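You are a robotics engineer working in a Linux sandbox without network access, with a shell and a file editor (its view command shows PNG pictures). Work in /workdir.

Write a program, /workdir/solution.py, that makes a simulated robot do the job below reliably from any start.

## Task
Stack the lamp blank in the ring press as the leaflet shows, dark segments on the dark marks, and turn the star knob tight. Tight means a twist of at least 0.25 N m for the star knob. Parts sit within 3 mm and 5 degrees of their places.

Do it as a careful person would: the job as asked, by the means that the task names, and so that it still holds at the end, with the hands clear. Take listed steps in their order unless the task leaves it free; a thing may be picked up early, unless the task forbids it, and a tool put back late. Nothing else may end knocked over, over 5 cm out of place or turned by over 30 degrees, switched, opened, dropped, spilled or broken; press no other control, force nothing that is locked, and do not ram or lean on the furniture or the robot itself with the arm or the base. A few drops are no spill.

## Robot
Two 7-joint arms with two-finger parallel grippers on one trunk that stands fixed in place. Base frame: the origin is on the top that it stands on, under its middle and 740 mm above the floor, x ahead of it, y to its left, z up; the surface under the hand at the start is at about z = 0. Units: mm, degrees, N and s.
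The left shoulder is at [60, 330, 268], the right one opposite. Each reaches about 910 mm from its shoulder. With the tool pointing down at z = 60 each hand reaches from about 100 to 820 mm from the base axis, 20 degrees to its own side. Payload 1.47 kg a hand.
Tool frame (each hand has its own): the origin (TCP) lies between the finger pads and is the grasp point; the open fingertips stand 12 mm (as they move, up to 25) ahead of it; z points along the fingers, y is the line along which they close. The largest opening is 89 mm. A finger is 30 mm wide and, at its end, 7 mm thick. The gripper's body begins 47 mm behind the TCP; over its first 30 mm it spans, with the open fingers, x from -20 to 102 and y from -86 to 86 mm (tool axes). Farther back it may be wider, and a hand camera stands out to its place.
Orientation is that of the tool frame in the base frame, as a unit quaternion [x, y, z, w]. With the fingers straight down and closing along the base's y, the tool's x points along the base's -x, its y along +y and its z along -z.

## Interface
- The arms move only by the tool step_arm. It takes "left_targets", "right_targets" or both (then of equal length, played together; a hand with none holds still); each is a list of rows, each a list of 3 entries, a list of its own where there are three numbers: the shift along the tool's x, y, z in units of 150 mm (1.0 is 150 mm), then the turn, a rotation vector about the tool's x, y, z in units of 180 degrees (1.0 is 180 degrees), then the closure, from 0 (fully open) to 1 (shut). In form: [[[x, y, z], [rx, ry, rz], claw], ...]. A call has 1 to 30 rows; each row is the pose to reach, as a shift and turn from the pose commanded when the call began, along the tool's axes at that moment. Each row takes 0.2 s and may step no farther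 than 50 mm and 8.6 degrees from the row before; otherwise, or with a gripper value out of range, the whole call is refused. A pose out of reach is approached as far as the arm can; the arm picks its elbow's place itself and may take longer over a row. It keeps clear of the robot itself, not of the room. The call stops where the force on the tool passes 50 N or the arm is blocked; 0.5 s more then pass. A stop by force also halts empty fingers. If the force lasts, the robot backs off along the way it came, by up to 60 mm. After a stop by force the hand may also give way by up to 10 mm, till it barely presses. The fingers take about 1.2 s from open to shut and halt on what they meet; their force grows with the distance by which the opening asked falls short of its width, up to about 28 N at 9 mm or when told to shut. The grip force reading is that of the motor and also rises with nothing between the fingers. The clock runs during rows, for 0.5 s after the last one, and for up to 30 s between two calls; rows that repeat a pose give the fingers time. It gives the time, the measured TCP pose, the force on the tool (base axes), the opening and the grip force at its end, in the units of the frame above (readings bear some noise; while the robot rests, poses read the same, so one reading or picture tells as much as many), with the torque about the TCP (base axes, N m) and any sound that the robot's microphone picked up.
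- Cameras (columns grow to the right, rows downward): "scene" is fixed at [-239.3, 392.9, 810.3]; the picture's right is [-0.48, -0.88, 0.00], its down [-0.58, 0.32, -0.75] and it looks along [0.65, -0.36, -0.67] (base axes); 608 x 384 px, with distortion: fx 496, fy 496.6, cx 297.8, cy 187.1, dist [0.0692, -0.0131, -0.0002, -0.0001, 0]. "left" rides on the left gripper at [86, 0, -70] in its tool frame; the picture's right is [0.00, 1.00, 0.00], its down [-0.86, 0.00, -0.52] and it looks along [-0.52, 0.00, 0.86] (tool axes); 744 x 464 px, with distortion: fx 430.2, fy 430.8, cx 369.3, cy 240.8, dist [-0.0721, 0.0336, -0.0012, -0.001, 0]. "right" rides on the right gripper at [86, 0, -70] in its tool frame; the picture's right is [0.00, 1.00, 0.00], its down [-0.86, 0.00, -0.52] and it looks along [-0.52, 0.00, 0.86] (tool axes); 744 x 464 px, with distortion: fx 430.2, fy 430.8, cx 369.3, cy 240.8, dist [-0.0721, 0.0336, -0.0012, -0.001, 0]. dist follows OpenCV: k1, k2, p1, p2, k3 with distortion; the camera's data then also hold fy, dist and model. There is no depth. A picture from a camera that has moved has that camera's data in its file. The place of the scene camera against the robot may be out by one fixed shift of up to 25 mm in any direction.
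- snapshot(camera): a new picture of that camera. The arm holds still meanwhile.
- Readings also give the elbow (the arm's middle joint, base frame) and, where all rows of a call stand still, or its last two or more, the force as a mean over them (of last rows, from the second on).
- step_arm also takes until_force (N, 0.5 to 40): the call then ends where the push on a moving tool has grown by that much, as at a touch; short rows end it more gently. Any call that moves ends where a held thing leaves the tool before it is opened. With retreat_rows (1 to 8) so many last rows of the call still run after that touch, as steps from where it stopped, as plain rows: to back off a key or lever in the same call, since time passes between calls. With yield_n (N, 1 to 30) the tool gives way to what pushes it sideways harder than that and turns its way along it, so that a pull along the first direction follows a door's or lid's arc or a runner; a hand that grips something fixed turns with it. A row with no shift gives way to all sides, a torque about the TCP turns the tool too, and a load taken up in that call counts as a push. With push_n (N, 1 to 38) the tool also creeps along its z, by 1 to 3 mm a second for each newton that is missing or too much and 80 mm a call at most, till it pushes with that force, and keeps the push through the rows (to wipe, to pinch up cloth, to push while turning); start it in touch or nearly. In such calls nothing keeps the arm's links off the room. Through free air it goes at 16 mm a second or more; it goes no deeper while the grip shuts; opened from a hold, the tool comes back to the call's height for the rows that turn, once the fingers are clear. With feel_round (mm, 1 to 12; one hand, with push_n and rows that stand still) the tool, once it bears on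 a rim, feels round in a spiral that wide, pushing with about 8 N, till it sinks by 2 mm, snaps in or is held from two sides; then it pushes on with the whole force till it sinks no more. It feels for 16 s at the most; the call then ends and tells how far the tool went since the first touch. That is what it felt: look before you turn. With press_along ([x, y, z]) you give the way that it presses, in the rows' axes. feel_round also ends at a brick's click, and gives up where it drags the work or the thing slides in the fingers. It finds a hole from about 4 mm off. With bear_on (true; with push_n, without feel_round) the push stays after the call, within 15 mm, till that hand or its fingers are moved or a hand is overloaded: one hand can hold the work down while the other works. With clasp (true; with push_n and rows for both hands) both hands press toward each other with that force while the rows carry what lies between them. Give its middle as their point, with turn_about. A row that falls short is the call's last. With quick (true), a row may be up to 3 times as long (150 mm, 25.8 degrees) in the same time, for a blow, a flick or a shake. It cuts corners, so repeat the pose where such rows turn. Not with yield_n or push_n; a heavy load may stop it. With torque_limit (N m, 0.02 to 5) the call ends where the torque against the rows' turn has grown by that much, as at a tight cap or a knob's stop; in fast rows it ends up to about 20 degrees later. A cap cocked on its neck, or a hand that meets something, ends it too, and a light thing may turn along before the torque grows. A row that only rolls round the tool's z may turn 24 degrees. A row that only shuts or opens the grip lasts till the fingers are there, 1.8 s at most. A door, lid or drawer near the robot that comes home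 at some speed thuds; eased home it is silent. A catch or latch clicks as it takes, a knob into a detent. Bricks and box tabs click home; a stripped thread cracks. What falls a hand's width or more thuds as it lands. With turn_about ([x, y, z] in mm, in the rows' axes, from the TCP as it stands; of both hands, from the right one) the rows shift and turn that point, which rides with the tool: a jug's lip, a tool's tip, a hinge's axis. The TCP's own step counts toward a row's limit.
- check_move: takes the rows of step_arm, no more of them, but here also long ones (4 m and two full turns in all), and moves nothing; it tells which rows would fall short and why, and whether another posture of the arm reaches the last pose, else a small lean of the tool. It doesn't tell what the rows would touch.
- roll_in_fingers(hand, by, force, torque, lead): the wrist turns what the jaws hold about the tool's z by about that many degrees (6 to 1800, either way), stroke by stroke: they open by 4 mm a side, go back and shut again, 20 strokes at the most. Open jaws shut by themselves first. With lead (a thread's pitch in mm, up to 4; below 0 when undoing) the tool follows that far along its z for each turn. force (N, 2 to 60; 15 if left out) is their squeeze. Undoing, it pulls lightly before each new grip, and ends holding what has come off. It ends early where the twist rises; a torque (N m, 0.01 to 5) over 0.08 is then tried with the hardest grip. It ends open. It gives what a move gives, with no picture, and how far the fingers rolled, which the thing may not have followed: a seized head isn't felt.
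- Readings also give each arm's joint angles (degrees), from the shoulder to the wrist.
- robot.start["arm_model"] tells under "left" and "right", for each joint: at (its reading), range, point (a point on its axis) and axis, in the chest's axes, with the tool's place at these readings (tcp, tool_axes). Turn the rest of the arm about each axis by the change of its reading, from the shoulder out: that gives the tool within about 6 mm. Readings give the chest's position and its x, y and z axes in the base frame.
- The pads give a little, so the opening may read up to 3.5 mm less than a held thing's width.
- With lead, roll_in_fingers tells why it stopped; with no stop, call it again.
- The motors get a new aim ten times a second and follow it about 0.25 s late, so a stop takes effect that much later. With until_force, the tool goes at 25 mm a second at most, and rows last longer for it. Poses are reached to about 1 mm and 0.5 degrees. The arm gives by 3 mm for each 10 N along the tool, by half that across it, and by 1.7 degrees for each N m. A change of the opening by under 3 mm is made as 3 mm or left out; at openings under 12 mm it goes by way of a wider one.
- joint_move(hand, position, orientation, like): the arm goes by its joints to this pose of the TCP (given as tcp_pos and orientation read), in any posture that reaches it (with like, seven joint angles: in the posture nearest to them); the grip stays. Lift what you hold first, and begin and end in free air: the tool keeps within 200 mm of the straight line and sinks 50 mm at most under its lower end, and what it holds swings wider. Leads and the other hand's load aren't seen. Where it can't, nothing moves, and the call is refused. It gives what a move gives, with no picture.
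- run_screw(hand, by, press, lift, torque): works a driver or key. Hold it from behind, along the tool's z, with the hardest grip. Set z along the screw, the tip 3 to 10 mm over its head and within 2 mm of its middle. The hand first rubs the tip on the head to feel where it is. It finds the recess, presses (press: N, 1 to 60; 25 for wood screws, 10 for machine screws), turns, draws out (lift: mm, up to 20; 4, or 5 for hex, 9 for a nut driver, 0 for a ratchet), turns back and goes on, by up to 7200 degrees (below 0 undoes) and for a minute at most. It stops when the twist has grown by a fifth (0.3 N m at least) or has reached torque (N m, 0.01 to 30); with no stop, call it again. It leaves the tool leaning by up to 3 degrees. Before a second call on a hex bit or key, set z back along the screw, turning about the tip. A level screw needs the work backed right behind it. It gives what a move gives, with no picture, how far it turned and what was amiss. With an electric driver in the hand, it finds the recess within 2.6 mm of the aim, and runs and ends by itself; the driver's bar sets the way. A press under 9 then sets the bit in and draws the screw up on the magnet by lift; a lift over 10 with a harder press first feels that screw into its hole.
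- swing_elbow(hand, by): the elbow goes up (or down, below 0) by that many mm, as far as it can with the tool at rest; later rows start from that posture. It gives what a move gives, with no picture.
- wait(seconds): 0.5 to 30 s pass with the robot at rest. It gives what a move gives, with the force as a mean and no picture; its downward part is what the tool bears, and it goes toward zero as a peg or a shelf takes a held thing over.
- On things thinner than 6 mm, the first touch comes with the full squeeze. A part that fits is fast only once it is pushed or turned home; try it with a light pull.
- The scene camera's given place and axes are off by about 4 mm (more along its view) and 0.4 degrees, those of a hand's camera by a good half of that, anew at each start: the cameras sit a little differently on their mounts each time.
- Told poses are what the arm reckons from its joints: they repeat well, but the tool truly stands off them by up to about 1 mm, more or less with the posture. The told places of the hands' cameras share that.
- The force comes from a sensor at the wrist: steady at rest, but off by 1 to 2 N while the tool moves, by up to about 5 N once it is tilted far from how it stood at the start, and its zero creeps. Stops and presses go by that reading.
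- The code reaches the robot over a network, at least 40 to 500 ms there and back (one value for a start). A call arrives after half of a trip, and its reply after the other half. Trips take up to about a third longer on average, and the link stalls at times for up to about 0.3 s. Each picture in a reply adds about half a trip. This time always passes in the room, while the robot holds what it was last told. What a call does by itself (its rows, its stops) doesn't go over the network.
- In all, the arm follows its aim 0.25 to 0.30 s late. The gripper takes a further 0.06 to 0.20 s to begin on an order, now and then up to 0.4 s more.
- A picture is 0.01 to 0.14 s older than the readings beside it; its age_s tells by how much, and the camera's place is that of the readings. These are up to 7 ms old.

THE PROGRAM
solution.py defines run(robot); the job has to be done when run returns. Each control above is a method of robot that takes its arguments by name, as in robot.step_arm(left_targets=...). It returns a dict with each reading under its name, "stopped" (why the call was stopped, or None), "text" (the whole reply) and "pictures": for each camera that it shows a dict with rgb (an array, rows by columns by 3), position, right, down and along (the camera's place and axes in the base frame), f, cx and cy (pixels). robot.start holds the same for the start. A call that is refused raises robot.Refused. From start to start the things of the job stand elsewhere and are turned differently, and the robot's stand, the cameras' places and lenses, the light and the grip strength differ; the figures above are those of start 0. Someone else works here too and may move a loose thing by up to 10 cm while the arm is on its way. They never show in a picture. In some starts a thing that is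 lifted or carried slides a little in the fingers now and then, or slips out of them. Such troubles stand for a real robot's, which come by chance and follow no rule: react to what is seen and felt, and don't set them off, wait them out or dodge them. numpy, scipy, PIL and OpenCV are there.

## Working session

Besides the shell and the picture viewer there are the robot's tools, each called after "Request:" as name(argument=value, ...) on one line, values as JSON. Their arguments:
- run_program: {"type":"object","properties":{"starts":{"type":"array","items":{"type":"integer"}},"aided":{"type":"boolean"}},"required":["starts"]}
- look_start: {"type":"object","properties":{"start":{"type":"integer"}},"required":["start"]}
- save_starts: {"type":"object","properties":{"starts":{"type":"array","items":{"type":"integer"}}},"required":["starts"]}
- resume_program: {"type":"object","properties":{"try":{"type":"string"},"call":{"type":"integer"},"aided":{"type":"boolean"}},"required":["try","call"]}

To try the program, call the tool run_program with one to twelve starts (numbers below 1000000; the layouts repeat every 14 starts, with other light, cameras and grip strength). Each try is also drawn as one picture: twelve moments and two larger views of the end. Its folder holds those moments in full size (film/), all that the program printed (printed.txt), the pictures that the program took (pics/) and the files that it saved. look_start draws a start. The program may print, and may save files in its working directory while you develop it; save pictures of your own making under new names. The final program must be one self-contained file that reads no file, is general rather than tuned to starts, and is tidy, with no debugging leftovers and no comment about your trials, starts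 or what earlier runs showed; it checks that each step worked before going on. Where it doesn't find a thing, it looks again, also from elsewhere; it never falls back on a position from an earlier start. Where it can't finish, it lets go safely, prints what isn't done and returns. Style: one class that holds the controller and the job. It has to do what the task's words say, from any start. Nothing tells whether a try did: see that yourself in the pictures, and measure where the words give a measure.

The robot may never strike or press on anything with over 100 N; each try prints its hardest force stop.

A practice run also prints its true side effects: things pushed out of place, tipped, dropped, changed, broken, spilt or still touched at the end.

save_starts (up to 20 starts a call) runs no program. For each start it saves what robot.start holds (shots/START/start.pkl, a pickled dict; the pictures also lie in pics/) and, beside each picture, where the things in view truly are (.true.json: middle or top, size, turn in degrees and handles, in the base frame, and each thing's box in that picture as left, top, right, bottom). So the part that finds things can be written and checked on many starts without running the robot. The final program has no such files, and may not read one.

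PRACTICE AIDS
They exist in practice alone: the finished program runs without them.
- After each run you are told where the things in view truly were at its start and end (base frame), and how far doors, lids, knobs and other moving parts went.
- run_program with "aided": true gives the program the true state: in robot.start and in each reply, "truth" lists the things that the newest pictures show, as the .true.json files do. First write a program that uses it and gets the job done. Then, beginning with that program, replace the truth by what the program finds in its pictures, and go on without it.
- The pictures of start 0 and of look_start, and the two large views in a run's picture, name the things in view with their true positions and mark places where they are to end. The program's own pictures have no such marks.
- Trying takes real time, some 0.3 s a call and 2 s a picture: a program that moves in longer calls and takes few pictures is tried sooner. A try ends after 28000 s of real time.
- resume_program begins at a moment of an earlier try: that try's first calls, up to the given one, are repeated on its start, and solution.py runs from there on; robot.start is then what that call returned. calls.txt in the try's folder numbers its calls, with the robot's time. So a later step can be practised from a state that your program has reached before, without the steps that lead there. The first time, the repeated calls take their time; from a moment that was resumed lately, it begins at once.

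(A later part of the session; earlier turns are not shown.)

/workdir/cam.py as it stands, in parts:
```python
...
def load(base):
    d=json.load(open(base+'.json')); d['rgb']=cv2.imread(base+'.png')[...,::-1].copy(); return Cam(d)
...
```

```bash
cd /workdir && cat src/d_find.py
```

```text
# ---------------------------------------------------------------- finding things

def paper_image(view):
    """Rises from the table, the floor and the walls to the leaflet's paper; its print is mostly closed over."""
    bright, warm = tones(cv2.blur(view.rgb, (3, 3)))
    paper = np.log(bright + 0.1) + 3 * np.minimum(warm, 0.12 - warm)
    return cv2.GaussianBlur(cv2.morphologyEx(paper, cv2.MORPH_CLOSE, np.ones((9, 9), np.uint8)), (0, 0), 3)


def card_edges(panels, spacing):
    """The outlines of the leaflet's face and, for two panels, of its foot, less the fold between them."""
    edges = []
    for panel in card_solids(np.eye(4))[:panels]:
        rows = edges_of(oblong(*panel.half[:2]), 0, spacing, (0, 0.3, 0.9))
        edges.append(carry_edges(panel.frame, rows[(rows[:, 4] < 0.5) | (panels == 1)]))
    return np.vstack(edges)


def find_card(views, masks):
    """The leaflet's pose, standing on its foot or pitched like a tent; None if it isn't seen."""
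    images = [paper_image(view) for view in views]
    masks = [cv2.erode(mask, np.ones((15, 15), np.uint8)) for mask in masks]
    step, rim, half, origin, slopes, guesses = 8.0, 46, 776.0, flat_pose(250, 0), {}, []
    for pitch, panels in ((0.0, 1), (258.0, 2)):
        rest, edges = pose(axes=turn(1, pitch)), card_edges(panels, 30)
        rest = raised(rest, 7 - carry(rest, edges[:, :3])[:, 2].min())
        points = carry(rest, edges[:, :3])
        inward = np.where(np.abs(edges[:, 4:5]) > 0.5, (1, 0, 0), (0, 1, 0)) * np.sign(points.mean(0) - points)
        for z in set(points[:, 2].round()):
            grid, total, count = level_grid(origin, half + rim * step, step, z), 0, 0
            for view, image, mask in zip(views, images, masks):
                pixels = project(view, grid)
                slope, seen = np.array(np.gradient(sample(image, pixels))[::-1]), sample(mask, pixels).astype(np.float32)
                total, count = total + seen * slope / (np.hypot(*slope) + 0.05), count + seen
            slopes[z] = total / (count + 0.5)
        size, scores = round(2 * half / step) + 1, []
        for yaw in range(0, 360, 3):
            total = np.zeros((size, size), np.float32)
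            for (x, y, z), (dx, dy, _) in zip(points @ turn(2, yaw).T, (inward @ turn(2, yaw).T).astype(np.float32)):
                row, column = round(y / step) + rim, round(x / step) + rim
                slope = slopes[z.round()][:, row:row + size, column:column + size]
                total += dx * slope[0] + dy * slope[1]
            _, score, _, (column, row) = cv2.minMaxLoc(total / len(points))
            scores.append((score, origin @ flat_pose(column * step - half, row * step - half, yaw) @ rest))
        guesses += sorted(scores, key=lambda item: -item[0])[:3]
    fits = [(score, *refit_card(views, masks, guess, (12, 9, 6, 4, 3, 2, 2))) for score, guess in guesses]
    _, frame, share, count = max(fits, key=lambda fit: fit[0] * fit[2] * fit[3] / (fit[3] + 40))
    return frame if share > 0.5 and count > 50 else None


def refit_card(views, masks, frame, reaches):
    """Moves the leaflet onto its edges; only where it stands on its foot is it taken to lie flat."""
    if tilt_of(frame) < 3:
        return fit_edges(views, masks, card_edges(1, 8), frame, ON_TABLE, reaches)
    return fit_edges(views, masks, card_edges(2, 8), frame, (8, 8, 8, 1, 2, 4), reaches)


def find_table(views, masks, press):
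    """For each of the press's four sides, how far off the table ends and whether a wall may stand there."""
    images, step, sides = [tones(view.rgb)[1] for view in views], 3.0, []
    distances = np.arange(150, 1100, step)
    for k in range(4):
        x, y = np.meshgrid(distances, np.arange(-600, 601, 6.0))
        warm, count = mosaic(views, images, masks, carry(press @ flat_pose(0, 0, 90 * k), np.stack([x, y, 0 * x], -1)))
        usable = (count[:, :-6] > 0) & (count[:, 6:] > 0) & (np.abs(warm[:, :-6]) < 0.05)
        rises = (usable & (warm[:, 6:] - warm[:, :-6] > 0.05)).sum(0)
        edges = np.flatnonzero((rises > 0.55 * usable.sum(0)) & (rises >= 10))
        if len(edges):
            index = int(np.mean(edges[edges < edges[0] + 8])) + 3
            band = np.s_[usable[:, index - 3], index + 5:index + 50]
            beyond = warm[band][count[band] > 0]
            sides.append((distances[index], len(beyond) < 400 or np.percentile(beyond, 35) > 0.15))
        else:
            sides.append((distances[np.flatnonzero(usable.sum(0) >= 20).max(initial=0) + 6], True))
    return sides


def side_solids(press, sides):
    """The walls, as thick slabs beyond the table's edges."""
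    return [solid(press @ flat_pose(0, 0, 90 * k) @ pose((distance + 502, 0, 0)), (500, 3000, 3000))
            for k, (distance, wall) in enumerate(sides) if wall]


def inside_table(press, sides, points):
    """How far inside the table's edges points lie."""
    local = carry(inverse(press), points)
    return np.min([distance - local @ turn(2, 90 * k)[:, 0] for k, (distance, _) in enumerate(sides)], 0)


def wood_image(view):
    """1 where a view shows wood, 0 where it shows the grey table."""
    bright, warm = tones(view.rgb)
    return ramp(warm + 0.08 * ramp(bright, 1.3, 1.7), 0.07, 0.15)


def stencil(view, kind, frame, step, half):
    """A part's silhouette as a view shows it on the level of its top, on a square grid round the part."""
    out, top, eye = np.zeros((2 * half + 1,) * 2, np.uint8), frame[2, 3] + KINDS[kind].height, view.frame[:3, 3]
    for outline, bottom, upper in prisms(kind):
        rims = [carry(frame, at_height(outline, z)) for z in (bottom, upper)]
        rims = [(eye + (rim - eye) * (top - eye[2]) / (rim[:, 2:] - eye[2]) - frame[:3, 3])[:, :2] for rim in rims]
        for share in np.linspace(0, 1, 5):
            corners = (rims[0] * share + rims[1] * (1 - share)) / step + half
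            cv2.fillPoly(out, [np.round(corners * 16).astype(np.int32)], 1, shift=4)
    return out


def match_part(view, image, mask, kind, near, slack):
    """The best place of a part's silhouette in a view's part image, within slack of a flat pose."""
    size = norm(prisms(kind)[0][0]).max() + 38
    step = size / 45
    centre = flat_pose(*near[:2, 3], z=near[2, 3])
    points = level_grid(centre, size + slack, step, near[2, 3] + KINDS[kind].height)
    pixels = project(view, points)
    patch = (sample(image, pixels) - 0.5) * sample(mask, pixels)
    best = (-1, near)
    for yaw in range(0, 360, 15) if 'segment' in kind else (0,):
        inside = stencil(view, kind, centre @ flat_pose(0, 0, yaw), step, 45)
        around = cv2.dilate(inside, cv2.getStructuringElement(cv2.MORPH_ELLIPSE, (9, 9))) - inside
        rim = inside - cv2.erode(inside, np.ones((7, 7), np.uint8))
        pattern = (inside / inside.sum() + rim / rim.sum()) / 2 - around / around.sum()
        _, score, _, (column, row) = cv2.minMaxLoc(cv2.matchTemplate(patch, pattern.astype(np.float32), cv2.TM_CCORR))
        if score > best[0]:
            best = (score, flat_pose(*points[row + 45, column + 45, :2], yaw, near[2, 3]))
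    return best


def top_colour(views, masks, kind, frame):
    """The middle colour of a part's top, or None where no view shows it."""
    outline, _, top = prisms(kind)[0 if kind == 'shoulder disc' else -1]
    points = carry(frame, np.vstack([at_height(outline * share, top) for share in (0.55, 0.7, 0.8)]))
    colours = np.vstack([sample(view.rgb, project(view, points))[sample(mask, project(view, points)) > 0]
                         for view, mask in zip(views, masks)])
    return np.median(colours, 0) if len(colours) >= len(points) / 2 else None


def colour_fits(kind, colour):
    if colour is None:
        return False
    red, green, blue = colour
    found = (colour.mean(), (red - green) / (red + green + 0.08), (green - blue) / (green + blue + 0.08))
    return all(low <= value <= high for value, (low, high) in zip(found, KINDS[kind].colour))


def footprint(view, z, step):
    """A grid on the level z over what a view shows, as far as that is near enough to be of use."""
    height, width = view.clear.shape
    rim = on_level(view, [(x, y) for x in (0, width / 2, width) for y in (0, height)], z)[:, :2]
    rim = np.clip(rim, view.frame[:2, 3] - 750, view.frame[:2, 3] + 750)
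    return level_grid(flat_pose(*(rim.min(0) + rim.max(0)) / 2), np.ptp(rim, axis=0).max() / 2, step, z)


def ring_mean(image, inner, outer, step):
    line = np.arange(-int(outer / step), int(outer / step) + 1) * step
    radius = np.hypot(*np.meshgrid(line, line))
    ring = ((radius >= inner) & (radius <= outer)).astype(np.float32)
    return cv2.filter2D(image, -1, ring / ring.sum())


def spot_guesses(view, mask, kind, z=0.0):
    """Places of the washer by its dark hole, or of the knob by the orange dot on black."""
    step, points = 2.0, footprint(view, z + KINDS[kind].height, 2.0)
    pixels = project(view, points)
    bright, warm = tones(sample(view.rgb, pixels))
    seen = ring_mean(sample(mask, pixels).astype(np.float32), 0, 12, step) > 0.9
    if kind == 'washer':
        face = ring_mean(bright, 8, 14, step)
        uneven = np.sqrt(np.abs(ring_mean(bright ** 2, 8, 14, step) - face ** 2))
        score = (face - ring_mean(bright, 0, 3, step) - 2 * uneven) / (face + 0.1) * (ring_mean(warm, 8, 14, step) < 0.16)
    else:
        score = 1.5 * (ring_mean(warm, 0, 5, step) - ring_mean(warm, 10, 17, step)) * (ring_mean(bright, 10, 17, step) < 0.7)
    score = (score * seen).astype(np.float32)
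    peaks = np.argwhere((score > 0.17) & (score == cv2.dilate(score, np.ones((15, 15), np.uint8))))
    peaks = sorted(peaks, key=lambda peak: -score[tuple(peak)])[:4]
    return [[(kind, flat_pose(*points[tuple(peak)][:2], yaw, z)) for yaw in ((0,) if kind == 'washer' else (0, 15, 30, 45))]
            for peak in peaks]


def blob_guesses(view, image, mask, kinds):
    """For each patch of wood in a view, the kinds whose colour and silhouette it has, with their places."""
    patches = cv2.morphologyEx((image > 0.5).astype(np.uint8) * mask, cv2.MORPH_OPEN, np.ones((5, 5), np.uint8))
    guesses = []
    for outline in cv2.findContours(patches, cv2.RETR_EXTERNAL, cv2.CHAIN_APPROX_SIMPLE)[0]:
        rim = on_level(view, outline[:, 0], 15)[:, :2].astype(np.float32)
        centre, radius = cv2.minEnclosingCircle(rim)
        if cv2.contourArea(rim) < 600 or radius > 220:
            continue
        matches = []
        for kind in kinds:
            size = norm(prisms(kind)[0][0]).max()
            if radius > 0.7 * size:
                score, frame = match_part(view, image, mask, kind, flat_pose(*centre), abs(radius - size) + 12)
                if score > 0.45 and colour_fits(kind, top_colour([view], [mask], kind, frame)):
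                    matches.append((score, kind, frame))
        guesses.append([(kind, frame) for score, kind, frame in matches if score > max(matches)[0] - 0.15])
    return guesses


def confirm(views, masks, guesses):
    """The best of some guesses at one thing once they are fitted to all views, or None if none holds."""
    fits = []
    for kind, frame in guesses:
        frame, share, count = fit_edges(views, masks, part_edges(kind), frame, reaches=(5, 4, 3, 2, 2))
        if share > 0.5 and count > 25 and colour_fits(kind, top_colour(views, masks, kind, frame)):
            fits.append(Record(kind=kind, frame=frame, share=share, count=count))
    return max(fits, key=lambda fit: fit.share, default=None)


def find_parts(views, masks):
    """All parts that lie flat on the table in the unmasked regions of the views."""
    parts, masks = [], [mask.copy() for mask in masks]
    for view, mask in zip(views, masks):
        image, known = wood_image(view), -1
        while known < len(parts):
            known = len(parts)
            for guesses in (blob_guesses(view, image, mask, list(KINDS)[:6]) + spot_guesses(view, mask, 'washer')
                            + spot_guesses(view, mask, 'star knob')):
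                part = confirm(views, masks, guesses)
                if part and all(apart(part.frame, other.frame) > 28 for other in parts):
                    parts.append(part)
                    for other, its_mask in zip(views, masks):
                        for outline, bottom, top in prisms(part.kind):
                            corners = np.vstack([at_height(outline, bottom), at_height(outline, top)])
                            blank_out(other, its_mask, carry(part.frame, corners), 2)
    return parts


def table_mask(view, mask, press, sides):
    """Limits a mask to the table."""
    height, width = mask.shape
    columns, rows = np.meshgrid(np.arange(2, width, 4), np.arange(2, height, 4))
    points = on_level(view, np.stack([columns, rows], -1), 0)
    inside = (inside_table(press, sides, points) > 12) & (norm(points - view.frame[:3, 3]) < 1000)
    return mask * cv2.resize(inside.reshape(rows.shape).astype(np.uint8), (width, height), interpolation=cv2.INTER_NEAREST)
```

```bash
cd /workdir && cat src/e_plan.py src/f_job.py
```

```text
# ---------------------------------------------------------------- keeping clear

JOINT_WEIGHT = np.array([1.0, 1.2, 0.8, 0.8, 0.45, 0.5, 0.25])
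TABLE = solid(pose((0, 0, -500)), (3000, 3000, 500))
CEILING = solid(pose((0, 0, 1350)), (3000, 3000, 500))


def hand_balls(opening):
    """Balls that cover a gripper and its camera, as rows of centre (tool axes) and radius."""
    side = np.array([(0, 24, -126, 42), (3, 27, -75, 42), (0, opening / 2 + 28, -52, 26), (0, opening / 2 + 10, -20, 23),
                     (0, opening / 2 + 5, fingertip(opening) - 12, 20)])
    return np.vstack([side, side * (1, -1, 1, 1), [(-32, 0, -100, 42), (89, 0, -83, 27), (56, 0, -110, 29)]])


def load_balls(bodies):
    """Balls that cover held solids, which are given in tool axes."""
    rows = []
    for body in bodies:
        half = body.half + (body.radius, body.radius, 0)
        counts = np.ceil(half / 22).astype(int)
        cells = (np.indices(counts).reshape(3, -1).T * 2 + 1 - counts) * half / counts
        cells = cells[gap_to(solid(np.eye(4), body.half, body.radius), cells) < 2]
        rows.append(np.c_[carry(body.frame, cells), np.full(len(cells), 0.8 * norm(half / counts))])
    return np.vstack(rows + [np.zeros((0, 4))])


def hand_points(opening):
    """Points that cover the surface of a gripper and its camera, in tool axes."""
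    points = []
    for low, high in finger_boxes(opening) + BODY_BOXES:
        lines = [np.linspace(a, b, int((b - a) / 9) + 2) for a, b in zip(low, high)]
        grid = np.stack(np.meshgrid(*lines), -1).reshape(-1, 3)
        points.append(grid[((grid == low) | (grid == high)).any(1)])
    return np.vstack(points)


def all_balls(hand, joints, carried):
    """Centres and radii of the balls of an arm and of those that it carries."""
    origins, axes = link_frames(hand, joints)
    centres = origins[..., None, 6, :] + np.einsum('...ij,nj->...ni', axes[..., 6, :, :], carried[:, :3])
    return np.concatenate([arm_balls(hand, joints), centres], -2), np.r_[ARM_BALLS[:, 4], carried[:, 3]]


def make_gauge(hand, keep_off, carried, other=None):
    """A function that tells, for sets of joint angles, by how much each ball is farther than need be from each
    obstacle. keep_off lists (solid, distance); other holds the balls of the other arm."""
    links = np.r_[BALL_LINK, np.full(len(carried), 6)]
    moving = np.arange(len(links)) > 3
    one, two = np.nonzero((links[:, None] < 2) & (links > 3) | (links[:, None] == 3) & (links == 6))

    def gauge(joints):
        centres, radii = all_balls(hand, np.atleast_2d(joints), carried)
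        slack = [norm(centres[:, one] - centres[:, two]) - radii[one] - radii[two] - 8]
        centres, radii = centres[:, moving], radii[moving]
        slack += [gap_to(body, centres) - radii - distance for body, distance in keep_off]
        if other is not None:
            slack.append((norm(centres[:, :, None] - other[0]) - other[1]).min(2) - radii - 30)
        return np.concatenate(slack, 1)
    return gauge


def joint_distance(one, other):
    return norm((np.asarray(one) - other) * JOINT_WEIGHT)


def strain(joints):
    """A cost for joints near their stops and for an arm near full stretch."""
    room = np.minimum(joints - JOINT_RANGE[:, 0], JOINT_RANGE[:, 1] - joints)
    return (np.maximum(32 - room, 0) ** 2).sum(-1) / 12 + np.maximum(50 - joints[..., 3], 0) ** 2 / 10


def find_path(gauge, start, goals, random, rounds=500):
    """Joint angles that lead by straight steps from start to one of the goals, or None.

    What is too near an obstacle at either end may stay that near, but come no nearer.
    """
    floor = np.minimum(0, np.minimum(gauge(start)[0], gauge(goals).min(0)) - 1.5)

    def free_part(a, b):
        line = np.linspace(a, b, int(joint_distance(a, b) / 1.5) + 2)[1:]
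        blocked = np.flatnonzero((gauge(line) < floor).any(1))
        return line if len(blocked) == 0 else line[:max(blocked[0] - 1, 0)], len(blocked) == 0

    def grow(tree, target):
        near = tree[int(np.argmin(joint_distance([path[-1] for path in tree], target)))]
        line, whole = free_part(near[-1], target)
        if len(line):
            tree.append(near + [line[-1]])
        return len(line) > 0, whole

    for goal in goals:
        if free_part(start, goal)[1]:
            return [start, goal]
    trees = [[[start]], [[goal] for goal in goals]]
    for k in range(rounds):
        between = start + (goals[random.integers(len(goals))] - start) * random.random()
        target = between + random.normal(size=7) * min(8 + 0.25 * k, 70) / JOINT_WEIGHT ** 0.5
        one, other = trees[k % 2], trees[1 - k % 2]
        if grow(one, np.clip(target, JOINT_RANGE[:, 0] + 12, JOINT_RANGE[:, 1] - 12))[0] and grow(other, one[-1][-1])[1]:
            path = trees[0][-1] + trees[1][-1][-2::-1]
            break
    else:
        return None
    for _ in range(40):
        if len(path) > 2:
            i, j = sorted(random.choice(len(path) - 1, 2, replace=False))
            a, b = (path[n] + (path[n + 1] - path[n]) * random.random() for n in (i, j))
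            if free_part(a, b)[1]:
                path = path[:i + 1] + [a, b] + path[j + 1:]
    short = [0]
    while short[-1] < len(path) - 1:
        short.append(next(j for j in range(len(path) - 1, short[-1], -1)
                          if j == short[-1] + 1 or free_part(path[short[-1]], path[j])[1]))
    return [path[n] for n in short]


def hand_gap(tools, points, bodies):
    """The least distance of tool points from solids, on the straight way through some tool poses."""
    cloud = [carry(tools[0], points)]
    for start, end in zip(tools, tools[1:]):
        count = int(norm(end[:3, 3] - start[:3, 3]) / 14) + 1
        cloud += list(np.linspace(carry(start, points), carry(end, points), count + 1)[1:])
    cloud = np.vstack(cloud)
    middle = (cloud.min(0) + cloud.max(0)) / 2
    extent = norm(cloud - middle).max()
    return min([gap_to(body, cloud).min() for body in bodies if gap_to(body, middle) < extent + 20], default=20.0)


# ---------------------------------------------------------------- grips

def make_grip(kind, centre, across, width, lean, depth):
    """A grip that closes along the direction across, with the pads' lowest corner that deep under the part's top.
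    Its tool pose is in the part's frame; the middle of what the pads cover lies at centre."""
    axes = tool_axes(across - 90, lean)
    x, back = np.meshgrid(np.linspace(-15, 15, 31), np.arange(41.0))
    pad = np.c_[x.ravel(), 0 * x.ravel(), fingertip(width) - back.ravel()] @ axes.T
    lowest = pad[:, 2].min()
    middle = pad[pad[:, 2] < lowest + depth].mean(0)
    return Record(tool=pose((*(centre - middle[:2]), KINDS[kind].height - depth - lowest), axes), width=width, lean=lean)


def fitting_grips(kind):
    """The grips with which a part can be put in the press; the hand leans so that it passes the rod."""
    size, middle = KINDS[kind], np.zeros(2)
    if 'segment' in kind:
        return [make_grip(kind, middle, across, size.width, lean, 15.5) for across in (0, 180) for lean in (36, 45)]
    if kind == 'star knob':
        return [make_grip(kind, middle, 30, size.width, 0, 16)]
    return [make_grip(kind, middle, 0, size.width, lean, min(size.height - 1.8, 17)) for lean in (41, 50)]


def fetching_grips(kind):
    """All grips that can move a part about the table."""
    size = KINDS[kind]
    holds = [(np.zeros(2), 30 if kind == 'star knob' else 0, size.width)]
    if 'segment' in kind:
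        holds = [(np.array(centre), across + half_turn, width) for half_turn in (0, 180) for centre, across, width in
                 (((0, 0), 0, 30), ((4, 4.6), 67.5, 57.4), ((4, -4.6), 112.5, 57.4), ((13, 0), 90, 62))]
    depth = min(size.height - 1.8, 17 if kind == 'shoulder disc' else 21)
    return [make_grip(kind, *hold, lean, depth) for hold in holds for lean in (-25, 0, 20, 38, 48, 56, 63)]


def symmetries(kind):
    """Turns about the upright that leave a part looking the same."""
    return (0,) if 'segment' in kind else range(0, 360, 60) if kind == 'star knob' else range(0, 360, 20)


# ---------------------------------------------------------------- the job

HOVER = 62.0
TRAVEL_COST = 0.4


class LampBlankJob:
    """Looks round, plans each move against what it has seen, and builds the stack part by part."""

    def __init__(self, robot):
        self.robot, self.state = robot, robot.start
        self.random = np.random.default_rng(1)
        self.closure = {hand: 0.0 for hand in HANDS}
        self.mounts = {hand: np.zeros(6) for hand in HANDS}
        self.grey = {hand: np.float32(1) for hand in HANDS}
        self.press = self.sides = self.card = self.held = None
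        self.loose, self.stack = [], []

    # ------------------------------------------------------------ readings

    def tool(self, hand):
        return pose(self.state[hand + '_tcp_pos'], Rotation.from_quat(self.state[hand + '_orientation']).as_matrix())

    def joints(self, hand):
        return np.array(self.state[hand + '_joint angles'], float)

    def opening(self, hand):
        return float(self.state[hand + '_opening'])

    def force(self, hand):
        return np.array(self.state[hand + '_wrist_force'], float)

    # ------------------------------------------------------------ moving

    def rows_to(self, hand, goals, step):
        """Rows that lead in straight lines through some tool poses."""
        rows, last = [], np.zeros(6)
        for goal in goals:
            move = inverse(self.tool(hand)) @ goal
            end = np.r_[move[:3, 3], Rotation.from_matrix(move[:3, :3]).as_rotvec(degrees=True)]
            count = int(max(norm((end - last)[:3]) / step, norm((end - last)[3:]) / 8)) + 1
            rows += [[list(row[:3] / 150), list(row[3:] / 180), self.closure[hand]]
                     for row in np.linspace(last, end, count + 1)[1:]]
            last = end
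        return rows

    def slide(self, hand, *goals, step=25.0, **stops):
        """Moves the tool straight through some poses; tells whether it got there without a stop."""
        self.state = self.robot.step_arm(**{hand + '_targets': self.rows_to(hand, goals, step)[:30]}, **stops)
        return not self.state['stopped'] and norm(self.tool(hand)[:3, 3] - goals[-1][:3, 3]) < 4

    def set_jaws(self, hand, opening):
        self.closure[hand] = float(np.clip(1 - opening / FULL_OPENING, 0, 1))
        self.state = self.robot.step_arm(**{hand + '_targets': [[[0, 0, 0], [0, 0, 0], self.closure[hand]]]})

    def swing(self, hand, joints):
        """One move by the joints; tells whether the arm came to stand as planned."""
        goal = tool_pose(hand, joints)
        try:
            self.state = self.robot.joint_move(hand=hand, position=list(goal[:3, 3]), like=list(joints),
                                               orientation=list(Rotation.from_matrix(goal[:3, :3]).as_quat()))
        except self.robot.Refused:
            return False
        astray = norm(arm_balls(hand, self.joints(hand)) - arm_balls(hand, joints)).max()
        return not self.state['stopped'] and astray < 45 and norm(self.tool(hand)[:3, 3] - goal[:3, 3]) < 5

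    def follow(self, hand, path):
        """Follows a path in pieces so short that the arm's own way between their ends is the planned one."""
        for start, end in zip(path, path[1:]):
            tcp = link_frames(hand, np.linspace(start, end, 20))[0][:, 6]
            pieces = max(np.abs((end - start) / (40, 30, 40, 40, 60, 50, 150)).max(), norm(np.diff(tcp, axis=0)).sum() / 260)
            if not all(self.swing(hand, joints) for joints in np.linspace(start, end, int(pieces) + 2)[1:]):
                return False
        return True

    def travel(self, hand, options):
        """Takes the arm round all obstacles to the best of some postures. Gives its index, or None."""
        penalty = np.zeros(len(options.cost))
        for _ in range(4):
            cost = options.cost + penalty + TRAVEL_COST * joint_distance(options.joints, self.joints(hand))
            best = np.argsort(cost)[:8]
            best = best[cost[best] < cost[best[0]] + 25]
            self.make_way(hand, options.joints[best[:1]])
            gauge = self.gauge(hand)
            best = best[gauge(options.joints[best]).min(1) > -13] if len(best) > 1 else best
            path = find_path(gauge, self.joints(hand), options.joints[best], self.random) if len(best) else None
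            if path is not None and self.follow(hand, path):
                return int(np.argmin(joint_distance(options.joints, path[-1])))
            penalty += 80 * np.exp(-(joint_distance(options.joints, options.joints[np.argmin(cost)]) / 25) ** 2)
        return None

    def make_way(self, hand, goals, room=70.0):
        """Folds the other arm away if it stands near the way to some postures."""
        other = HANDS[hand == 'left']
        ways = np.vstack([np.linspace(self.joints(hand), goal, 6) for goal in goals])
        centres, radii = all_balls(hand, ways, self.carried(hand))

        def room_left(joints):
            its_centres, its_radii = all_balls(other, joints, self.carried(other))
            return (norm(centres[:, :, None] - its_centres[11:]) - radii[:, None] - its_radii[11:]).min()

        if room_left(self.joints(other)) < room:
            rests = self.rests(other)
            cost = rests.cost + 4 * np.maximum(room + 90 - np.array([room_left(joints) for joints in rests.joints]), 0)
            if cost.min() < 4 * (room + 90 - room_left(self.joints(other))):
                cost += TRAVEL_COST * joint_distance(rests.joints, self.joints(other))
                gauge = self.gauge(other)
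                for index in np.argsort(cost)[:4]:
                    path = find_path(gauge, self.joints(other), rests.joints[index:index + 1], self.random, 250)
                    if path is not None and self.follow(other, path):
                        break

    def rests(self, hand):
        """Folded postures with the hand well above the table."""
        joints = np.array([(first, second, 0, fourth, 0, sixth, self.joints(hand)[6].clip(-120, 120))
                           for first in range(-150, 151, 15) for second, fourth, sixth in
                           ((-20, 125, 75), (-45, 150, 75), (-5, 115, 70), (-30, 110, 95))], float)
        joints[:, [1, 3, 5]] *= JOINT_SIGN[hand][[1, 3, 5]]
        slack = self.gauge(hand)(joints).min(1)
        return Record(joints=joints[slack > 0], cost=np.maximum(30 - slack[slack > 0], 0))

    # ------------------------------------------------------------ what there is to keep clear of

    def card_bodies(self):
        return [] if self.card is None else card_solids(self.card)

    def stack_bodies(self):
        return [body for part in self.stack for body in part_solids(part.kind, part.frame)]

    def room_bodies(self, hand):
        """Walls and the fixed parts of the robot, each with the distance to keep from it."""
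        other = HANDS[hand == 'left']
        fixed = TRUNK + PEDESTALS[other] + PEDESTALS[hand][2:] + [post(*SHOULDER[other][:2], 110, 420, 210)]
        return [(wall, 24) for wall in side_solids(self.press, self.sides)] + [(body, 18) for body in fixed] + [(CEILING, 0)]

    def table_bodies(self):
        """The table, with room for any part that lies on it, and what stands higher on it."""
        x, y = self.press[:2, 3]
        tall = [post(x, y, ROD_RADIUS, ROD_TOP)] + [post(x, y, 84, 45)] * bool(self.stack)
        tall += [body for part in self.stack[8:] for body in part_solids(part.kind, part.frame)]
        return [(TABLE, 42)] + [(body, 15) for body in tall] + [(body, 18) for body in self.card_bodies()]

    def carried(self, hand):
        load = part_solids(self.held.kind, self.held.frame) if self.held and self.held.hand == hand else []
        return np.vstack([hand_balls(self.opening(hand)), load_balls(load)])

    def gauge(self, hand):
        other = HANDS[hand == 'left']
        return make_gauge(hand, self.room_bodies(hand) + self.table_bodies(), self.carried(hand),
                          all_balls(other, self.joints(other), self.carried(other)))

    # ------------------------------------------------------------ planning

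    def approaches(self, hand, ways, opening, bodies, load=()):
        """The postures from which the hand can follow one of some ways, each a list of tool poses, with their costs."""
        carried = np.vstack([hand_balls(opening), load_balls(load)])
        room = make_gauge(hand, self.room_bodies(hand), carried)
        above, low = (make_gauge(hand, self.table_bodies(), balls) for balls in (carried, carried[:0]))
        points, found = hand_points(opening), []
        for index, tools in enumerate(ways):
            last = postures(hand, tools[-1])
            gap = hand_gap(tools, points, bodies) if len(last) else 0
            joints = postures(hand, tools[0])[::2] if gap > 2.5 else []
            if len(joints) == 0:
                continue
            chain, slack = joints, np.minimum(room(joints).min(1), above(joints).min(1) + 30)
            usable, cost = above(joints).min(1) > -11, strain(joints) + 4 * max(9 - gap, 0)
            for tool in tools[1:]:
                following = np.vstack([postures(hand, tool), np.full(7, 1e3)])
                jumps = joint_distance(chain[:, None], following)
                chain, usable = following[jumps.argmin(1)], usable & (jumps.min(1) < 40)
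                slack = np.minimum(slack, np.minimum(room(chain).min(1), low(chain).min(1) + 6))
                cost += strain(chain) / (len(tools) - 1) + 2 * np.maximum(jumps.min(1) - 18, 0)
            cost += np.maximum(30 - slack, 0) ** 2 / 12
            found += [(cost[k], index, joints[k]) for k in np.argsort(cost) if usable[k] and slack[k] > -8][:40]
        found = sorted(found, key=lambda item: item[0])[:360]
        if not found:
            return None
        cost, index, joints = map(np.array, zip(*found))
        return Record(cost=cost, index=index, joints=joints)

    def neighbours(self, but=None):
        """The solids that a hand near the table has to miss."""
        parts = [body for part in self.loose if part is not but for body in part_solids(part.kind, part.frame)]
        grown = [solid(body.frame, body.half + 5, body.radius) for body in self.card_bodies()]
        return parts + grown + press_solids(self.press) + PEDESTALS['left'] + PEDESTALS['right'] + TRUNK[:2]

    def seats(self, kind):
        """The free places of a kind of part in the press."""
        if 'segment' not in kind:
            top = self.stack[-1].frame[2, 3] + KINDS[self.stack[-1].kind].height
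            return [raised(self.press, top)]
        seats = [self.press @ flat_pose(0, 0, 90 * k + 45 * (kind == 'pale segment')) @ pose((SLOT_RADIUS, 0, PLATE_TOP))
                 for k in range(4)]
        return [seat for seat in seats if all(apart(seat, part.frame) > 20 for part in self.stack)]

    @staticmethod
    def way_in(kind, seat):
        """The poses through which a part goes to its seat. Pale segments are wedged in from outside, over the fence."""
        if kind == 'dark segment':
            return [seat @ pose(offset) for offset in ((45, 0, 80), (0, 0, 32), (0, 0, 0))]
        if kind == 'pale segment':
            return [seat @ pose(offset) for offset in ((45, 0, 80), (6, 0, 32), (6, 0, 10), (0, 0, 10), (0, 0, 0))]
        return [raised(seat, ROD_TOP + above - seat[2, 3]) for above in (40, 7)] + [seat]

    def plan_put(self, hand, kind, in_tool, width, spot=None):
        """Options for taking a held part to a spot on the table or, with none given, to a seat in the press."""
        places = [place @ flat_pose(0, 0, yaw) for place in (self.seats(kind) if spot is None else [spot])
                  for yaw in (range(0, 360, 20) if kind == 'star knob' else symmetries(kind))]
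        ways = [self.way_in(kind, place) if spot is None else [raised(place, HOVER), place] for place in places]
        bodies = self.neighbours() + ([] if spot is None else self.stack_bodies())
        if spot is None:
            bodies = [body for body in bodies if body.frame[2, 3] + body.half[2] > FENCE_TOP + 1]
        options = self.approaches(hand, [[frame @ inverse(in_tool) for frame in way] for way in ways], width + 12,
                                  bodies, part_solids(kind, in_tool))
        if options:
            options.places = places
        return options

    def plan_grip(self, hand, part, grip):
        """Options for taking a part with a grip."""
        tools = [part.frame @ flat_pose(0, 0, yaw) @ grip.tool for yaw in symmetries(part.kind)]
        for play in (18, 9):
            options = self.approaches(hand, [[raised(tool, HOVER), tool] for tool in tools], grip.width + play,
                                      self.neighbours(part) + self.stack_bodies())
            if options:
                options.cost += 40 * (play < 18)
                return Record(**vars(options), hand=hand, part=part, grip=grip, play=play, spot=None)
        return None

    def best_plan(self, pairs):
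        """The cheapest of some pairs of a pick and a put; the pick's costs then include what follows."""
        best = None
        for pick, put in pairs:
            if pick and put:
                onward = (put.cost + TRAVEL_COST * joint_distance(pick.joints[:, None], put.joints)).min(1)
                plan = Record(**{**vars(pick), 'cost': pick.cost + onward})
                plan.total = (plan.cost + TRAVEL_COST * joint_distance(plan.joints, self.joints(plan.hand))).min()
                plan.total += 1.5 * abs(plan.grip.lean - 36)
                best = plan if best is None or plan.total < best.total else best
        return best

    def plan_transfer(self, parts):
        """How to bring one of some like parts into the press: straight, or by way of a spot where it is gripped anew."""
        kind = parts[0].kind
        puts = [(hand, grip, self.plan_put(hand, kind, inverse(grip.tool), grip.width))
                for hand in HANDS for grip in fitting_grips(kind)]
        puts = [entry for entry in puts if entry[2]]

        def straight(part):
            return self.best_plan((self.plan_grip(hand, part, grip), put) for hand, grip, put in puts)

        plans = [plan for plan in map(straight, parts) if plan]
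        if plans:
            return min(plans, key=lambda plan: plan.total)
        for part in parts if puts else ():
            picks = [self.plan_grip(hand, part, grip) for hand in HANDS for grip in fetching_grips(kind)]
            picks = sorted(filter(None, picks), key=lambda pick: pick.cost.min() + abs(pick.grip.lean - 36)
                           + 50 * (pick.grip.width > KINDS[kind].width))[:5]
            for spot in self.spots(part, {hand for hand, _, _ in puts}, picks[0].hand)[:150] if picks else ():
                others, self.loose = self.loose, [other for other in self.loose if other is not part]
                onward = straight(Record(kind=kind, frame=spot))
                plan = onward and onward.cost.min() < min(put.cost.min() for _, _, put in puts) + 90 and self.best_plan(
                    (pick, self.plan_put(pick.hand, kind, inverse(pick.grip.tool), pick.grip.width, spot)) for pick in picks)
                self.loose = others
                if plan:
                    plan.spot = spot
                    return plan
        return None

    def spots(self, part, takers, bringer):
        """Free places on the table, those first that both arms concerned reach with ease."""
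        points = level_grid(flat_pose(300, 0), 600, 30, 10).reshape(-1, 3)
        size = norm(prisms(part.kind)[0][0]).max()
        bodies = self.neighbours(part) + TRUNK
        room = np.min([gap_to(body, points) for body in bodies] + [inside_table(self.press, self.sides, points) - 40], 0) - size

        def unease(hand):
            return np.maximum(np.abs(norm(points[:, :2] - SHOULDER[hand][:2]) - 470) - 90, 0)

        cost = np.min([unease(hand) for hand in takers], 0) + unease(bringer) + 2 * np.maximum(90 - room, 0)
        cost += 0.1 * norm(points - self.press[:3, 3]) + 1e4 * (room < 15)
        chosen = []
        for point in points[np.argsort(cost)[:int((cost < 1e4).sum())]]:
            if len(chosen) < 20 and all(norm(point - other) > 70 for other in chosen):
                chosen.append(point)
        return [flat_pose(*point[:2], yaw) for point in chosen
                for yaw in (range(0, 360, 45) if 'segment' in part.kind else (0,))]
```

```bash
cd /workdir && cat ds.py t9.py build.py solution.py truth.py
```

```text
import pickle,glob,numpy as np,cv2
import build
from lamp import *
from cam import save,grid
np.set_printoptions(precision=2,suppress=True,linewidth=180)
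def raw(k):
    for p in glob.glob('/workdir/runs/00[78]_start*/views.pkl'):
        s=int(p.split('start')[1].split('/')[0])
        if s%14==k: return pickle.load(open(p,'rb'))
def views(k):
    V=[]
    for r in raw(k):
        v=make_view(r['pic'],r['hand']); hide_robot(v,r['q'],r['op']); v.q=r['q']; V.append(v)
    for h in HANDS:
        g=table_grey([v for v in V if v.hand==h])
        for v in V:
            if v.hand==h: v.rgb/=g; v.grey=g
    return V
def show(v,mask=None):
    im=np.clip(v.rgb*130,0,255).astype(np.uint8)
    m=v.clear if mask is None else mask
    cv2.drawContours(im,cv2.findContours(m,cv2.RETR_LIST,cv2.CHAIN_APPROX_NONE)[0],-1,(0,255,0),1)
    return im
def calibrated(k):
    V=views(k); P=find_press(V); M={h:np.zeros(6) for h in HANDS}
    masks=[mask_without(v,press_solids(P)[2:]) for v in V]
    P,M=fit_mounts(V,masks,P,M,(7,6,4,3,2,2))
    return V,P
import os
def world(k):
    f=f'/tmp/world{k}.pkl'
    if not os.path.exists(f):
        V,P=calibrated(k); masks=[mask_without(v,press_solids(P)) for v in V]; C=find_card(V,masks)
        masks=[mask_without(v,press_solids(P)+card_solids(C),6) for v in V]; S=find_table(V,masks,P)
        pickle.dump((P,C,S),open(f,'wb'))
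    V,_=calibrated(k); P,C,S=pickle.load(open(f,'rb'))
    return V,P,C,S,[mask_without(v,press_solids(P)+card_solids(C),3) for v in V]
from ds import *
from truth import layout
from t7 import NAMES
import time,sys,types
class Fake:
    class Refused(Exception): pass
    def __init__(s,q):
        s.start={}; s.n=0
        for h in HANDS: s.set(h,np.array(q[h])); s.start[h+'_opening']=89
        s.start['stopped']=None
    def set(s,h,q):
        T=tool_pose(h,q); s.start.update({h+'_joint angles':q,h+'_tcp_pos':T[:3,3],h+'_orientation':Rotation.from_matrix(T[:3,:3]).as_quat()})
    def joint_move(s,hand,position,orientation,like): s.set(hand,np.array(like)); s.n+=1; return s.start
def job_for(k):
    V,P,C,S,M=world(k); r=Fake(V[-1].q); j=LampBlankJob(r); j.press,j.card,j.sides=P,C,S
    j.loose=[Record(kind=NAMES[t['name']],frame=flat_pose(*t['centre'][:2],t['yaw']-90*('segment' in t['name']))) for t in layout(k) if t['name']!='leaflet']
    if k==8: j.loose.append(Record(kind='pale segment',frame=flat_pose(16,185,-178)))
    if k==3: j.card=None
    return j,r
if __name__=='__main__':
  for k in map(int,sys.argv[1:]):
    j,r=job_for(k); t0=time.time(); out=[]
    while len(j.stack)<14:
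        kind=ORDER[len(j.stack)]; parts=[p for p in j.loose if p.kind==kind]
        if not parts: out.append('none '+kind); break
        t=time.time(); plan=j.plan_transfer(parts); t=time.time()-t; n0=r.n
        if plan is None:
            out.append(f'FAIL {kind} {[p.frame[:2,3] for p in parts]} {t:.0f}s'); j.loose.remove(parts[0]); j.stack.append(Record(kind=kind,frame=j.seats(kind)[0])); continue
        h=plan.hand; r.start[h+'_opening']=plan.grip.width+plan.play
        a=j.travel(h,plan); j.loose=[p for p in j.loose if p is not plan.part]
        j.held=Record(hand=h,kind=kind,frame=inverse(plan.grip.tool)); r.start[h+'_opening']=plan.grip.width
        put=j.plan_put(h,kind,j.held.frame,plan.grip.width,plan.spot); b=j.travel(h,put); j.held=None
        out.append(f"{kind[:2]}{'' if plan.spot is None else '*'}:{h[0]}{plan.grip.lean}/{plan.grip.width:.0f}/{plan.play} c{plan.total:.0f} m{r.n-n0}"+(' NOPATH' if a is None or b is None else '')+(f' {t:.0f}s' if t>4 else ''))
        part=Record(kind=kind,frame=put.places[put.index[b or 0]])
        (j.stack if plan.spot is None else j.loose).append(part)
        if len(out)>30: break
    print(k,f'{time.time()-t0:.0f}s',r.n,' | '.join(out),flush=True)
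import glob,sys
src=''.join(open(f).read() for f in sorted(glob.glob('/workdir/src/[a-f]_*.py')))
if src!=open('/workdir/lamp.py').read(): open('/workdir/lamp.py','w').write(src)
import sys,time; sys.path.insert(0,'/workdir')
from devlib import *
def run(robot):
    d=Dev(robot); out=[]; t0=time.time()
    def rec(pic,h): out.append(dict(pic=pic,hand=h,q={k:d.last[k+'_joint angles'] for k in kin.SH},op={k:d.last[k+'_opening'] for k in kin.SH},pose=(d.last[h+'_tcp_pos'],d.last[h+'_orientation'])))
    for h in kin.SH: rec(robot.start['pictures'][h],h)
    for h in kin.SH:
        q=np.array(d.last[h+'_joint angles']); a=[x for x in kin.wrap(q[6]+np.array([90,180,270.]))]
        for x in sorted(a,key=lambda x:abs(x-q[6])):
            q[6]=np.clip(x,-155,155); P,R=kin.frames(h,q)
            o=robot.joint_move(hand=h,position=list(P[-1]),orientation=list(Rot.from_matrix(R[-1]).as_quat()),like=list(q)); d.last=o
            print(o['t'],(o[h+'_joint angles']-q).round(1),o['stopped'],round(time.time()-t0,1))
            rec(robot.snapshot(camera=h)['pictures'][h],h)
    pickle.dump(out,open('views.pkl','wb'))
from lay import things
import os,numpy as np
def layout(k):
    out=[]
    for s in sorted(map(int,[x for x in os.listdir('/workdir/shots')])):
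        if s%14!=k: continue
        for t in things(s):
            if not any(o['name']==t['name'] and np.linalg.norm(np.subtract(o['centre'],t['centre']))<8 for o in out): out.append(t)
    return out
if __name__=='__main__':
  for k in range(14):
    T=layout(k); print(k,len(T),end=': ')
    for t in T:
        if t['name']=='leaflet': continue
        x,y,z=t['centre']; dl=np.hypot(x-60,y-330); dr=np.hypot(x-60,y+330)
        if min(dl,dr)>690 or min(dl,dr)<230 or np.hypot(x,y)<170 or x<60: print(f"{t['name'][:5]}({x:.0f},{y:.0f}) L{dl:.0f} R{dr:.0f}",end='; ')
    print()
```

View /workdir/start0/pics/000_scene.png

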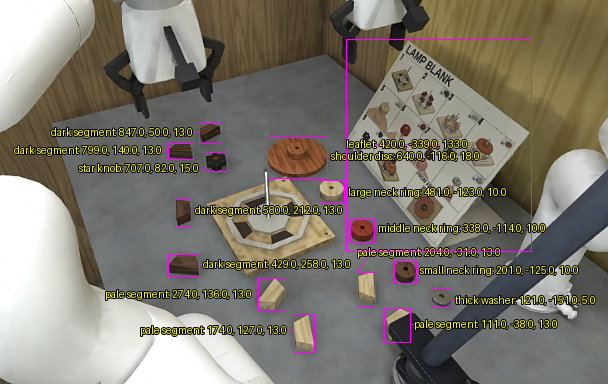

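```bash
cd /workdir && cat lay.py t7.py | head -60; python3 truth.py; ls runs | tail -30; cat runs/008_start21/calls.txt | head -20; python3 - <<'E'
import json
print(json.dumps(json.load(open('/workdir/shots/0/pics/000_scene.true.json')))[:1500] if __import__('os').path.exists('/workdir/shots/0/pics/000_scene.true.json') else __import__('os').listdir('/workdir/shots/0'))
E
```

```text
import json,pickle,cv2,numpy as np,sys
def things(s):
    out=[]
    for c in ['scene','left','right']:
        for t in json.load(open(f'shots/{s}/pics/000_{c}.true.json'))['things']:
            if not any(o['name']==t['name'] and o['centre']==t['centre'] for o in out): out.append(t)
    return out
if __name__=='__main__':
  ims=[]
  for s in range(14):
    T=things(s); st=pickle.load(open(f'shots/{s}/start.pkl','rb'))
    im=np.full((460,460,3),255,np.uint8)
    P=lambda x,y:(int(230-y*0.33),int(360-x*0.33))
    for t in T:
        x,y,z=t['centre'];a,b,_=t['size']
        col={'dark':(20,40,80),'pale':(100,200,230),'shou':(0,100,220),'larg':(0,200,200),'midd':(0,0,255),'smal':(60,60,120),'thic':(128,128,128),'star':(0,0,0),'leaf':(200,100,0)}.get(t['name'][:4],(0,255,0))
        if t['name'][:4] in('dark','pale','leaf') or col==(0,255,0):
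            r=np.radians(t['yaw']);c,sn=np.cos(r),np.sin(r)
            pts=[P(x+c*u*a/2-sn*v*b/2,y+sn*u*a/2+c*v*b/2) for u,v in[(-1,-1),(1,-1),(1,1),(-1,1)]]
            cv2.polylines(im,[np.array(pts)],True,col,2)
        else: cv2.circle(im,P(x,y),int(a/2*.33),col,-1)
    for h in['left','right']:
        p=st['arm_model'][h]['point'][0]; c=st['chest position']
        cv2.circle(im,P(p[0]+c[0],p[1]+c[1]),20,(0,160,0),2)
        q=st[h+'_tcp_pos']; cv2.drawMarker(im,P(q[0],q[1]),(0,160,0))
    cv2.drawMarker(im,P(0,0),(255,0,255))
    cv2.putText(im,f'{s} n={len(T)}',(5,20),0,.6,(0,0,0)); cv2.rectangle(im,(0,0),(459,459),(0,0,0))
    ims.append(im)
    print(s,st['left_tcp_pos'],st['left_orientation'],st['right_tcp_pos'],st['right_orientation'],st['chest position'],st['arm_model']['left']['point'][0],[ (t['name'],t['centre'],t['yaw']) for t in T if t['name']=='leaflet'], {t['name'] for t in T if t['name'][:4] not in('dark','pale','shou','larg','midd','smal','thic','star','leaf')})
  ims+=[np.zeros_like(ims[0])]*2
  cv2.imwrite('pics/lay.png',np.vstack([np.hstack(ims[i:i+4]) for i in range(0,16,4)]))
from ds import *
from truth import layout
NAMES={'dark segment':'dark segment','pale segment':'pale segment','shoulder disc':'shoulder disc','large neck ring':'large ring','middle neck ring':'middle ring','small neck ring':'small ring','thick washer':'washer','star knob':'star knob'}
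if __name__=='__main__':
  cols={}
  ims=[]
  for k in range(14):
    V,P,C,S,M=world(k)
    for t in layout(k):
        if t['name']=='leaflet': continue
        kind=NAMES[t['name']]; F=flat_pose(*t['centre'][:2],t['yaw'])
        for v,m in zip(V,M):
            c=top_colour([v],[m],kind,F)
            if c is not None and k!=3: cols.setdefault(kind,[]).append(c)
    if k in (3,6):
        for v,m in zip(V,M): ims.append(cv2.resize((np.clip(v.rgb*110,0,255)*(m[...,None]*.7+.3)*(1-part_image(v)[...,None])+part_image(v)[...,None]*m[...,None]*[255,0,0]).astype(np.uint8),None,fx=.62,fy=.62,interpolation=cv2.INTER_AREA))
  save('a',grid(ims,4))
  for kind,c in cols.items():
    c=np.array(c); b,w=tones(c); r=(c[:,0]-c[:,1])/(c[:,0]+c[:,1]+.08); g=(c[:,1]-c[:,2])/(c[:,2]+c[:,1]+.08); q=[0,3,50,97,100]
    print(kind,len(c),np.median(c,0),'b',np.percentile(b,q),'rg',np.percentile(r,q),'gb',np.percentile(g,q))
0 15: dark (799,140) L763 R876; dark (847,50) L835 R874; pale (111,-38) L372 R296; thick(121,-151) L485 R189; star (707,82) L693 R767; 
1 14: dark (213,-369) L716 R158; pale (40,-450) L780 R122; dark (31,140) L192 R471; dark (75,220) L111 R550; pale (16,-622) L953 R295; middl(142,-457) L791 R151; star (217,257) L173 R608; 
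2 15: dark (200,302) L143 R647; pale (92,-38) L369 R294; pale (-97,-255) L606 R174; pale (-187,-45) L449 R377; large(55,-137) L467 R193; small(83,178) L154 R509; 
3 15: dark (840,77) L820 R880; pale (33,121) L211 R452; pale (-105,172) L228 R528; dark (807,263) L750 R954; large(120,61) L276 R396; 
4 15: pale (150,244) L124 R581; dark (795,225) L742 R921; pale (184,168) L204 R513; dark (906,132) L869 R964; large(121,-180) L514 R162; small(103,154) L181 R486; star (834,7) L839 R844; 
5 15: dark (848,115) L817 R905; pale (192,296) L136 R640; pale (77,132) L199 R462; dark (820,-9) L832 R825; large(156,-142) L482 R211; star (717,92) L699 R781; 
6 15: dark (224,387) L174 R736; pale (169,-217) L558 R157; star (55,510) L180 R840; 
7 15: dark (190,-182) L528 R197; dark (29,-227) L558 R108; pale (783,-83) L833 R764; small(784,66) L771 R825; star (135,1) L337 R339; 
8 14: dark (124,513) L194 R845; dark (-72,485) L204 R826; pale (112,-46) L380 R289; large(75,-159) L489 R172; small(188,-278) L621 R138; 
9 15: dark (852,283) L793 R1002; dark (727,63) L718 R774; pale (86,140) L192 R471; shoul(705,-81) L765 R691; thick(177,156) L210 R500; star (898,86) L873 R936; 
10 15: dark (866,65) L848 R898; pale (132,197) L151 R532; dark (874,164) L831 R952; thick(92,66) L266 R397; 
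11 15: pale (168,293) L114 R632; dark (766,123) L736 R839; dark (921,197) L871 R1009; pale (121,23) L313 R358; star (805,-109) L865 R777; 
12 15: dark (158,-143) L483 R211; dark (75,-100) L430 R230; pale (802,-96) L856 R778; large(681,28) L691 R717; star (249,-227) L588 R215; 
13 15: dark (796,255) L740 R940; dark (787,158) L747 R876; pale (90,-124) L455 R208; pale (248,281) L194 R639; star (807,66) L792 R845; 
003_start3
004_start0
005_start8
006_start0
007_start14
007_start15
007_start16
007_start17
007_start18
007_start19
007_start6
008_start21
008_start22
008_start23
008_start24
008_start25
008_start26
008_start27
1 2.7 s joint_move
2 3.0 s snapshot
3 5.9 s joint_move
4 6.2 s snapshot
5 9.2 s joint_move
6 9.5 s snapshot
7 12.4 s joint_move
8 12.7 s snapshot
9 15.7 s joint_move
10 16.0 s snapshot
11 18.9 s joint_move
12 19.2 s snapshot
{"time_s": 0.0, "things": [{"name": "dark segment", "centre": [429.0, 258.0, 13.0], "size": [62.0, 30.0, 26.0], "yaw": -126.0, "tilt": 0, "foot_top_z": [0.0, 26.0], "box": [168, 254, 199, 276]}, {"name": "pale segment", "centre": [274.0, 136.0, 13.0], "size": [62.0, 30.0, 26.0], "yaw": 121.0, "tilt": 0, "foot_top_z": [0.0, 26.0], "box": [258, 278, 285, 310]}, {"name": "dark segment", "centre": [799.0, 140.0, 13.0], "size": [62.0, 30.0, 26.0], "yaw": -124.0, "tilt": 0, "foot_top_z": [0.0, 26.0], "box": [168, 143, 193, 159]}, {"name": "pale segment", "centre": [174.0, 127.0, 13.0], "size": [62.0, 30.0, 26.0], "yaw": -20.0, "tilt": 0, "foot_top_z": [0.0, 26.0], "box": [293, 314, 314, 352]}, {"name": "dark segment", "centre": [580.0, 212.0, 13.0], "size": [62.0, 30.0, 26.0], "yaw": 163.0, "tilt": 0, "foot_top_z": [0.0, 26.0], "box": [175, 199, 191, 226]}, {"name": "pale segment", "centre": [204.0, -31.0, 13.0], "size": [62.0, 30.0, 26.0], "yaw":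 -32.0, "tilt": 0, "foot_top_z": [0.0, 26.0], "box": [357, 272, 375, 306]}, {"name": "dark segment", "centre": [847.0, 50.0, 13.0], "size": [62.0, 30.0, 26.0], "yaw": -74.0, "tilt": 0, "foot_top_z": [0.0, 26.0], "box": [199, 123, 221, 143]}, {"name": "pale segment", "centre": [111.0, -38.0, 13.0], "size": [62.0, 30.0, 26.0], "yaw": -82.0, "tilt": 0, "foot_top_z": [0.0, 26.0], "box": [384, 308, 410, 342]}, {"name": "shoulder disc", "centre": [640.0, -116.0, 18.0], "size": [156.0, 156.0, 36.0], "yaw": 172.0, "tilt": 0, "foot_top_z": [0.0, 36
```

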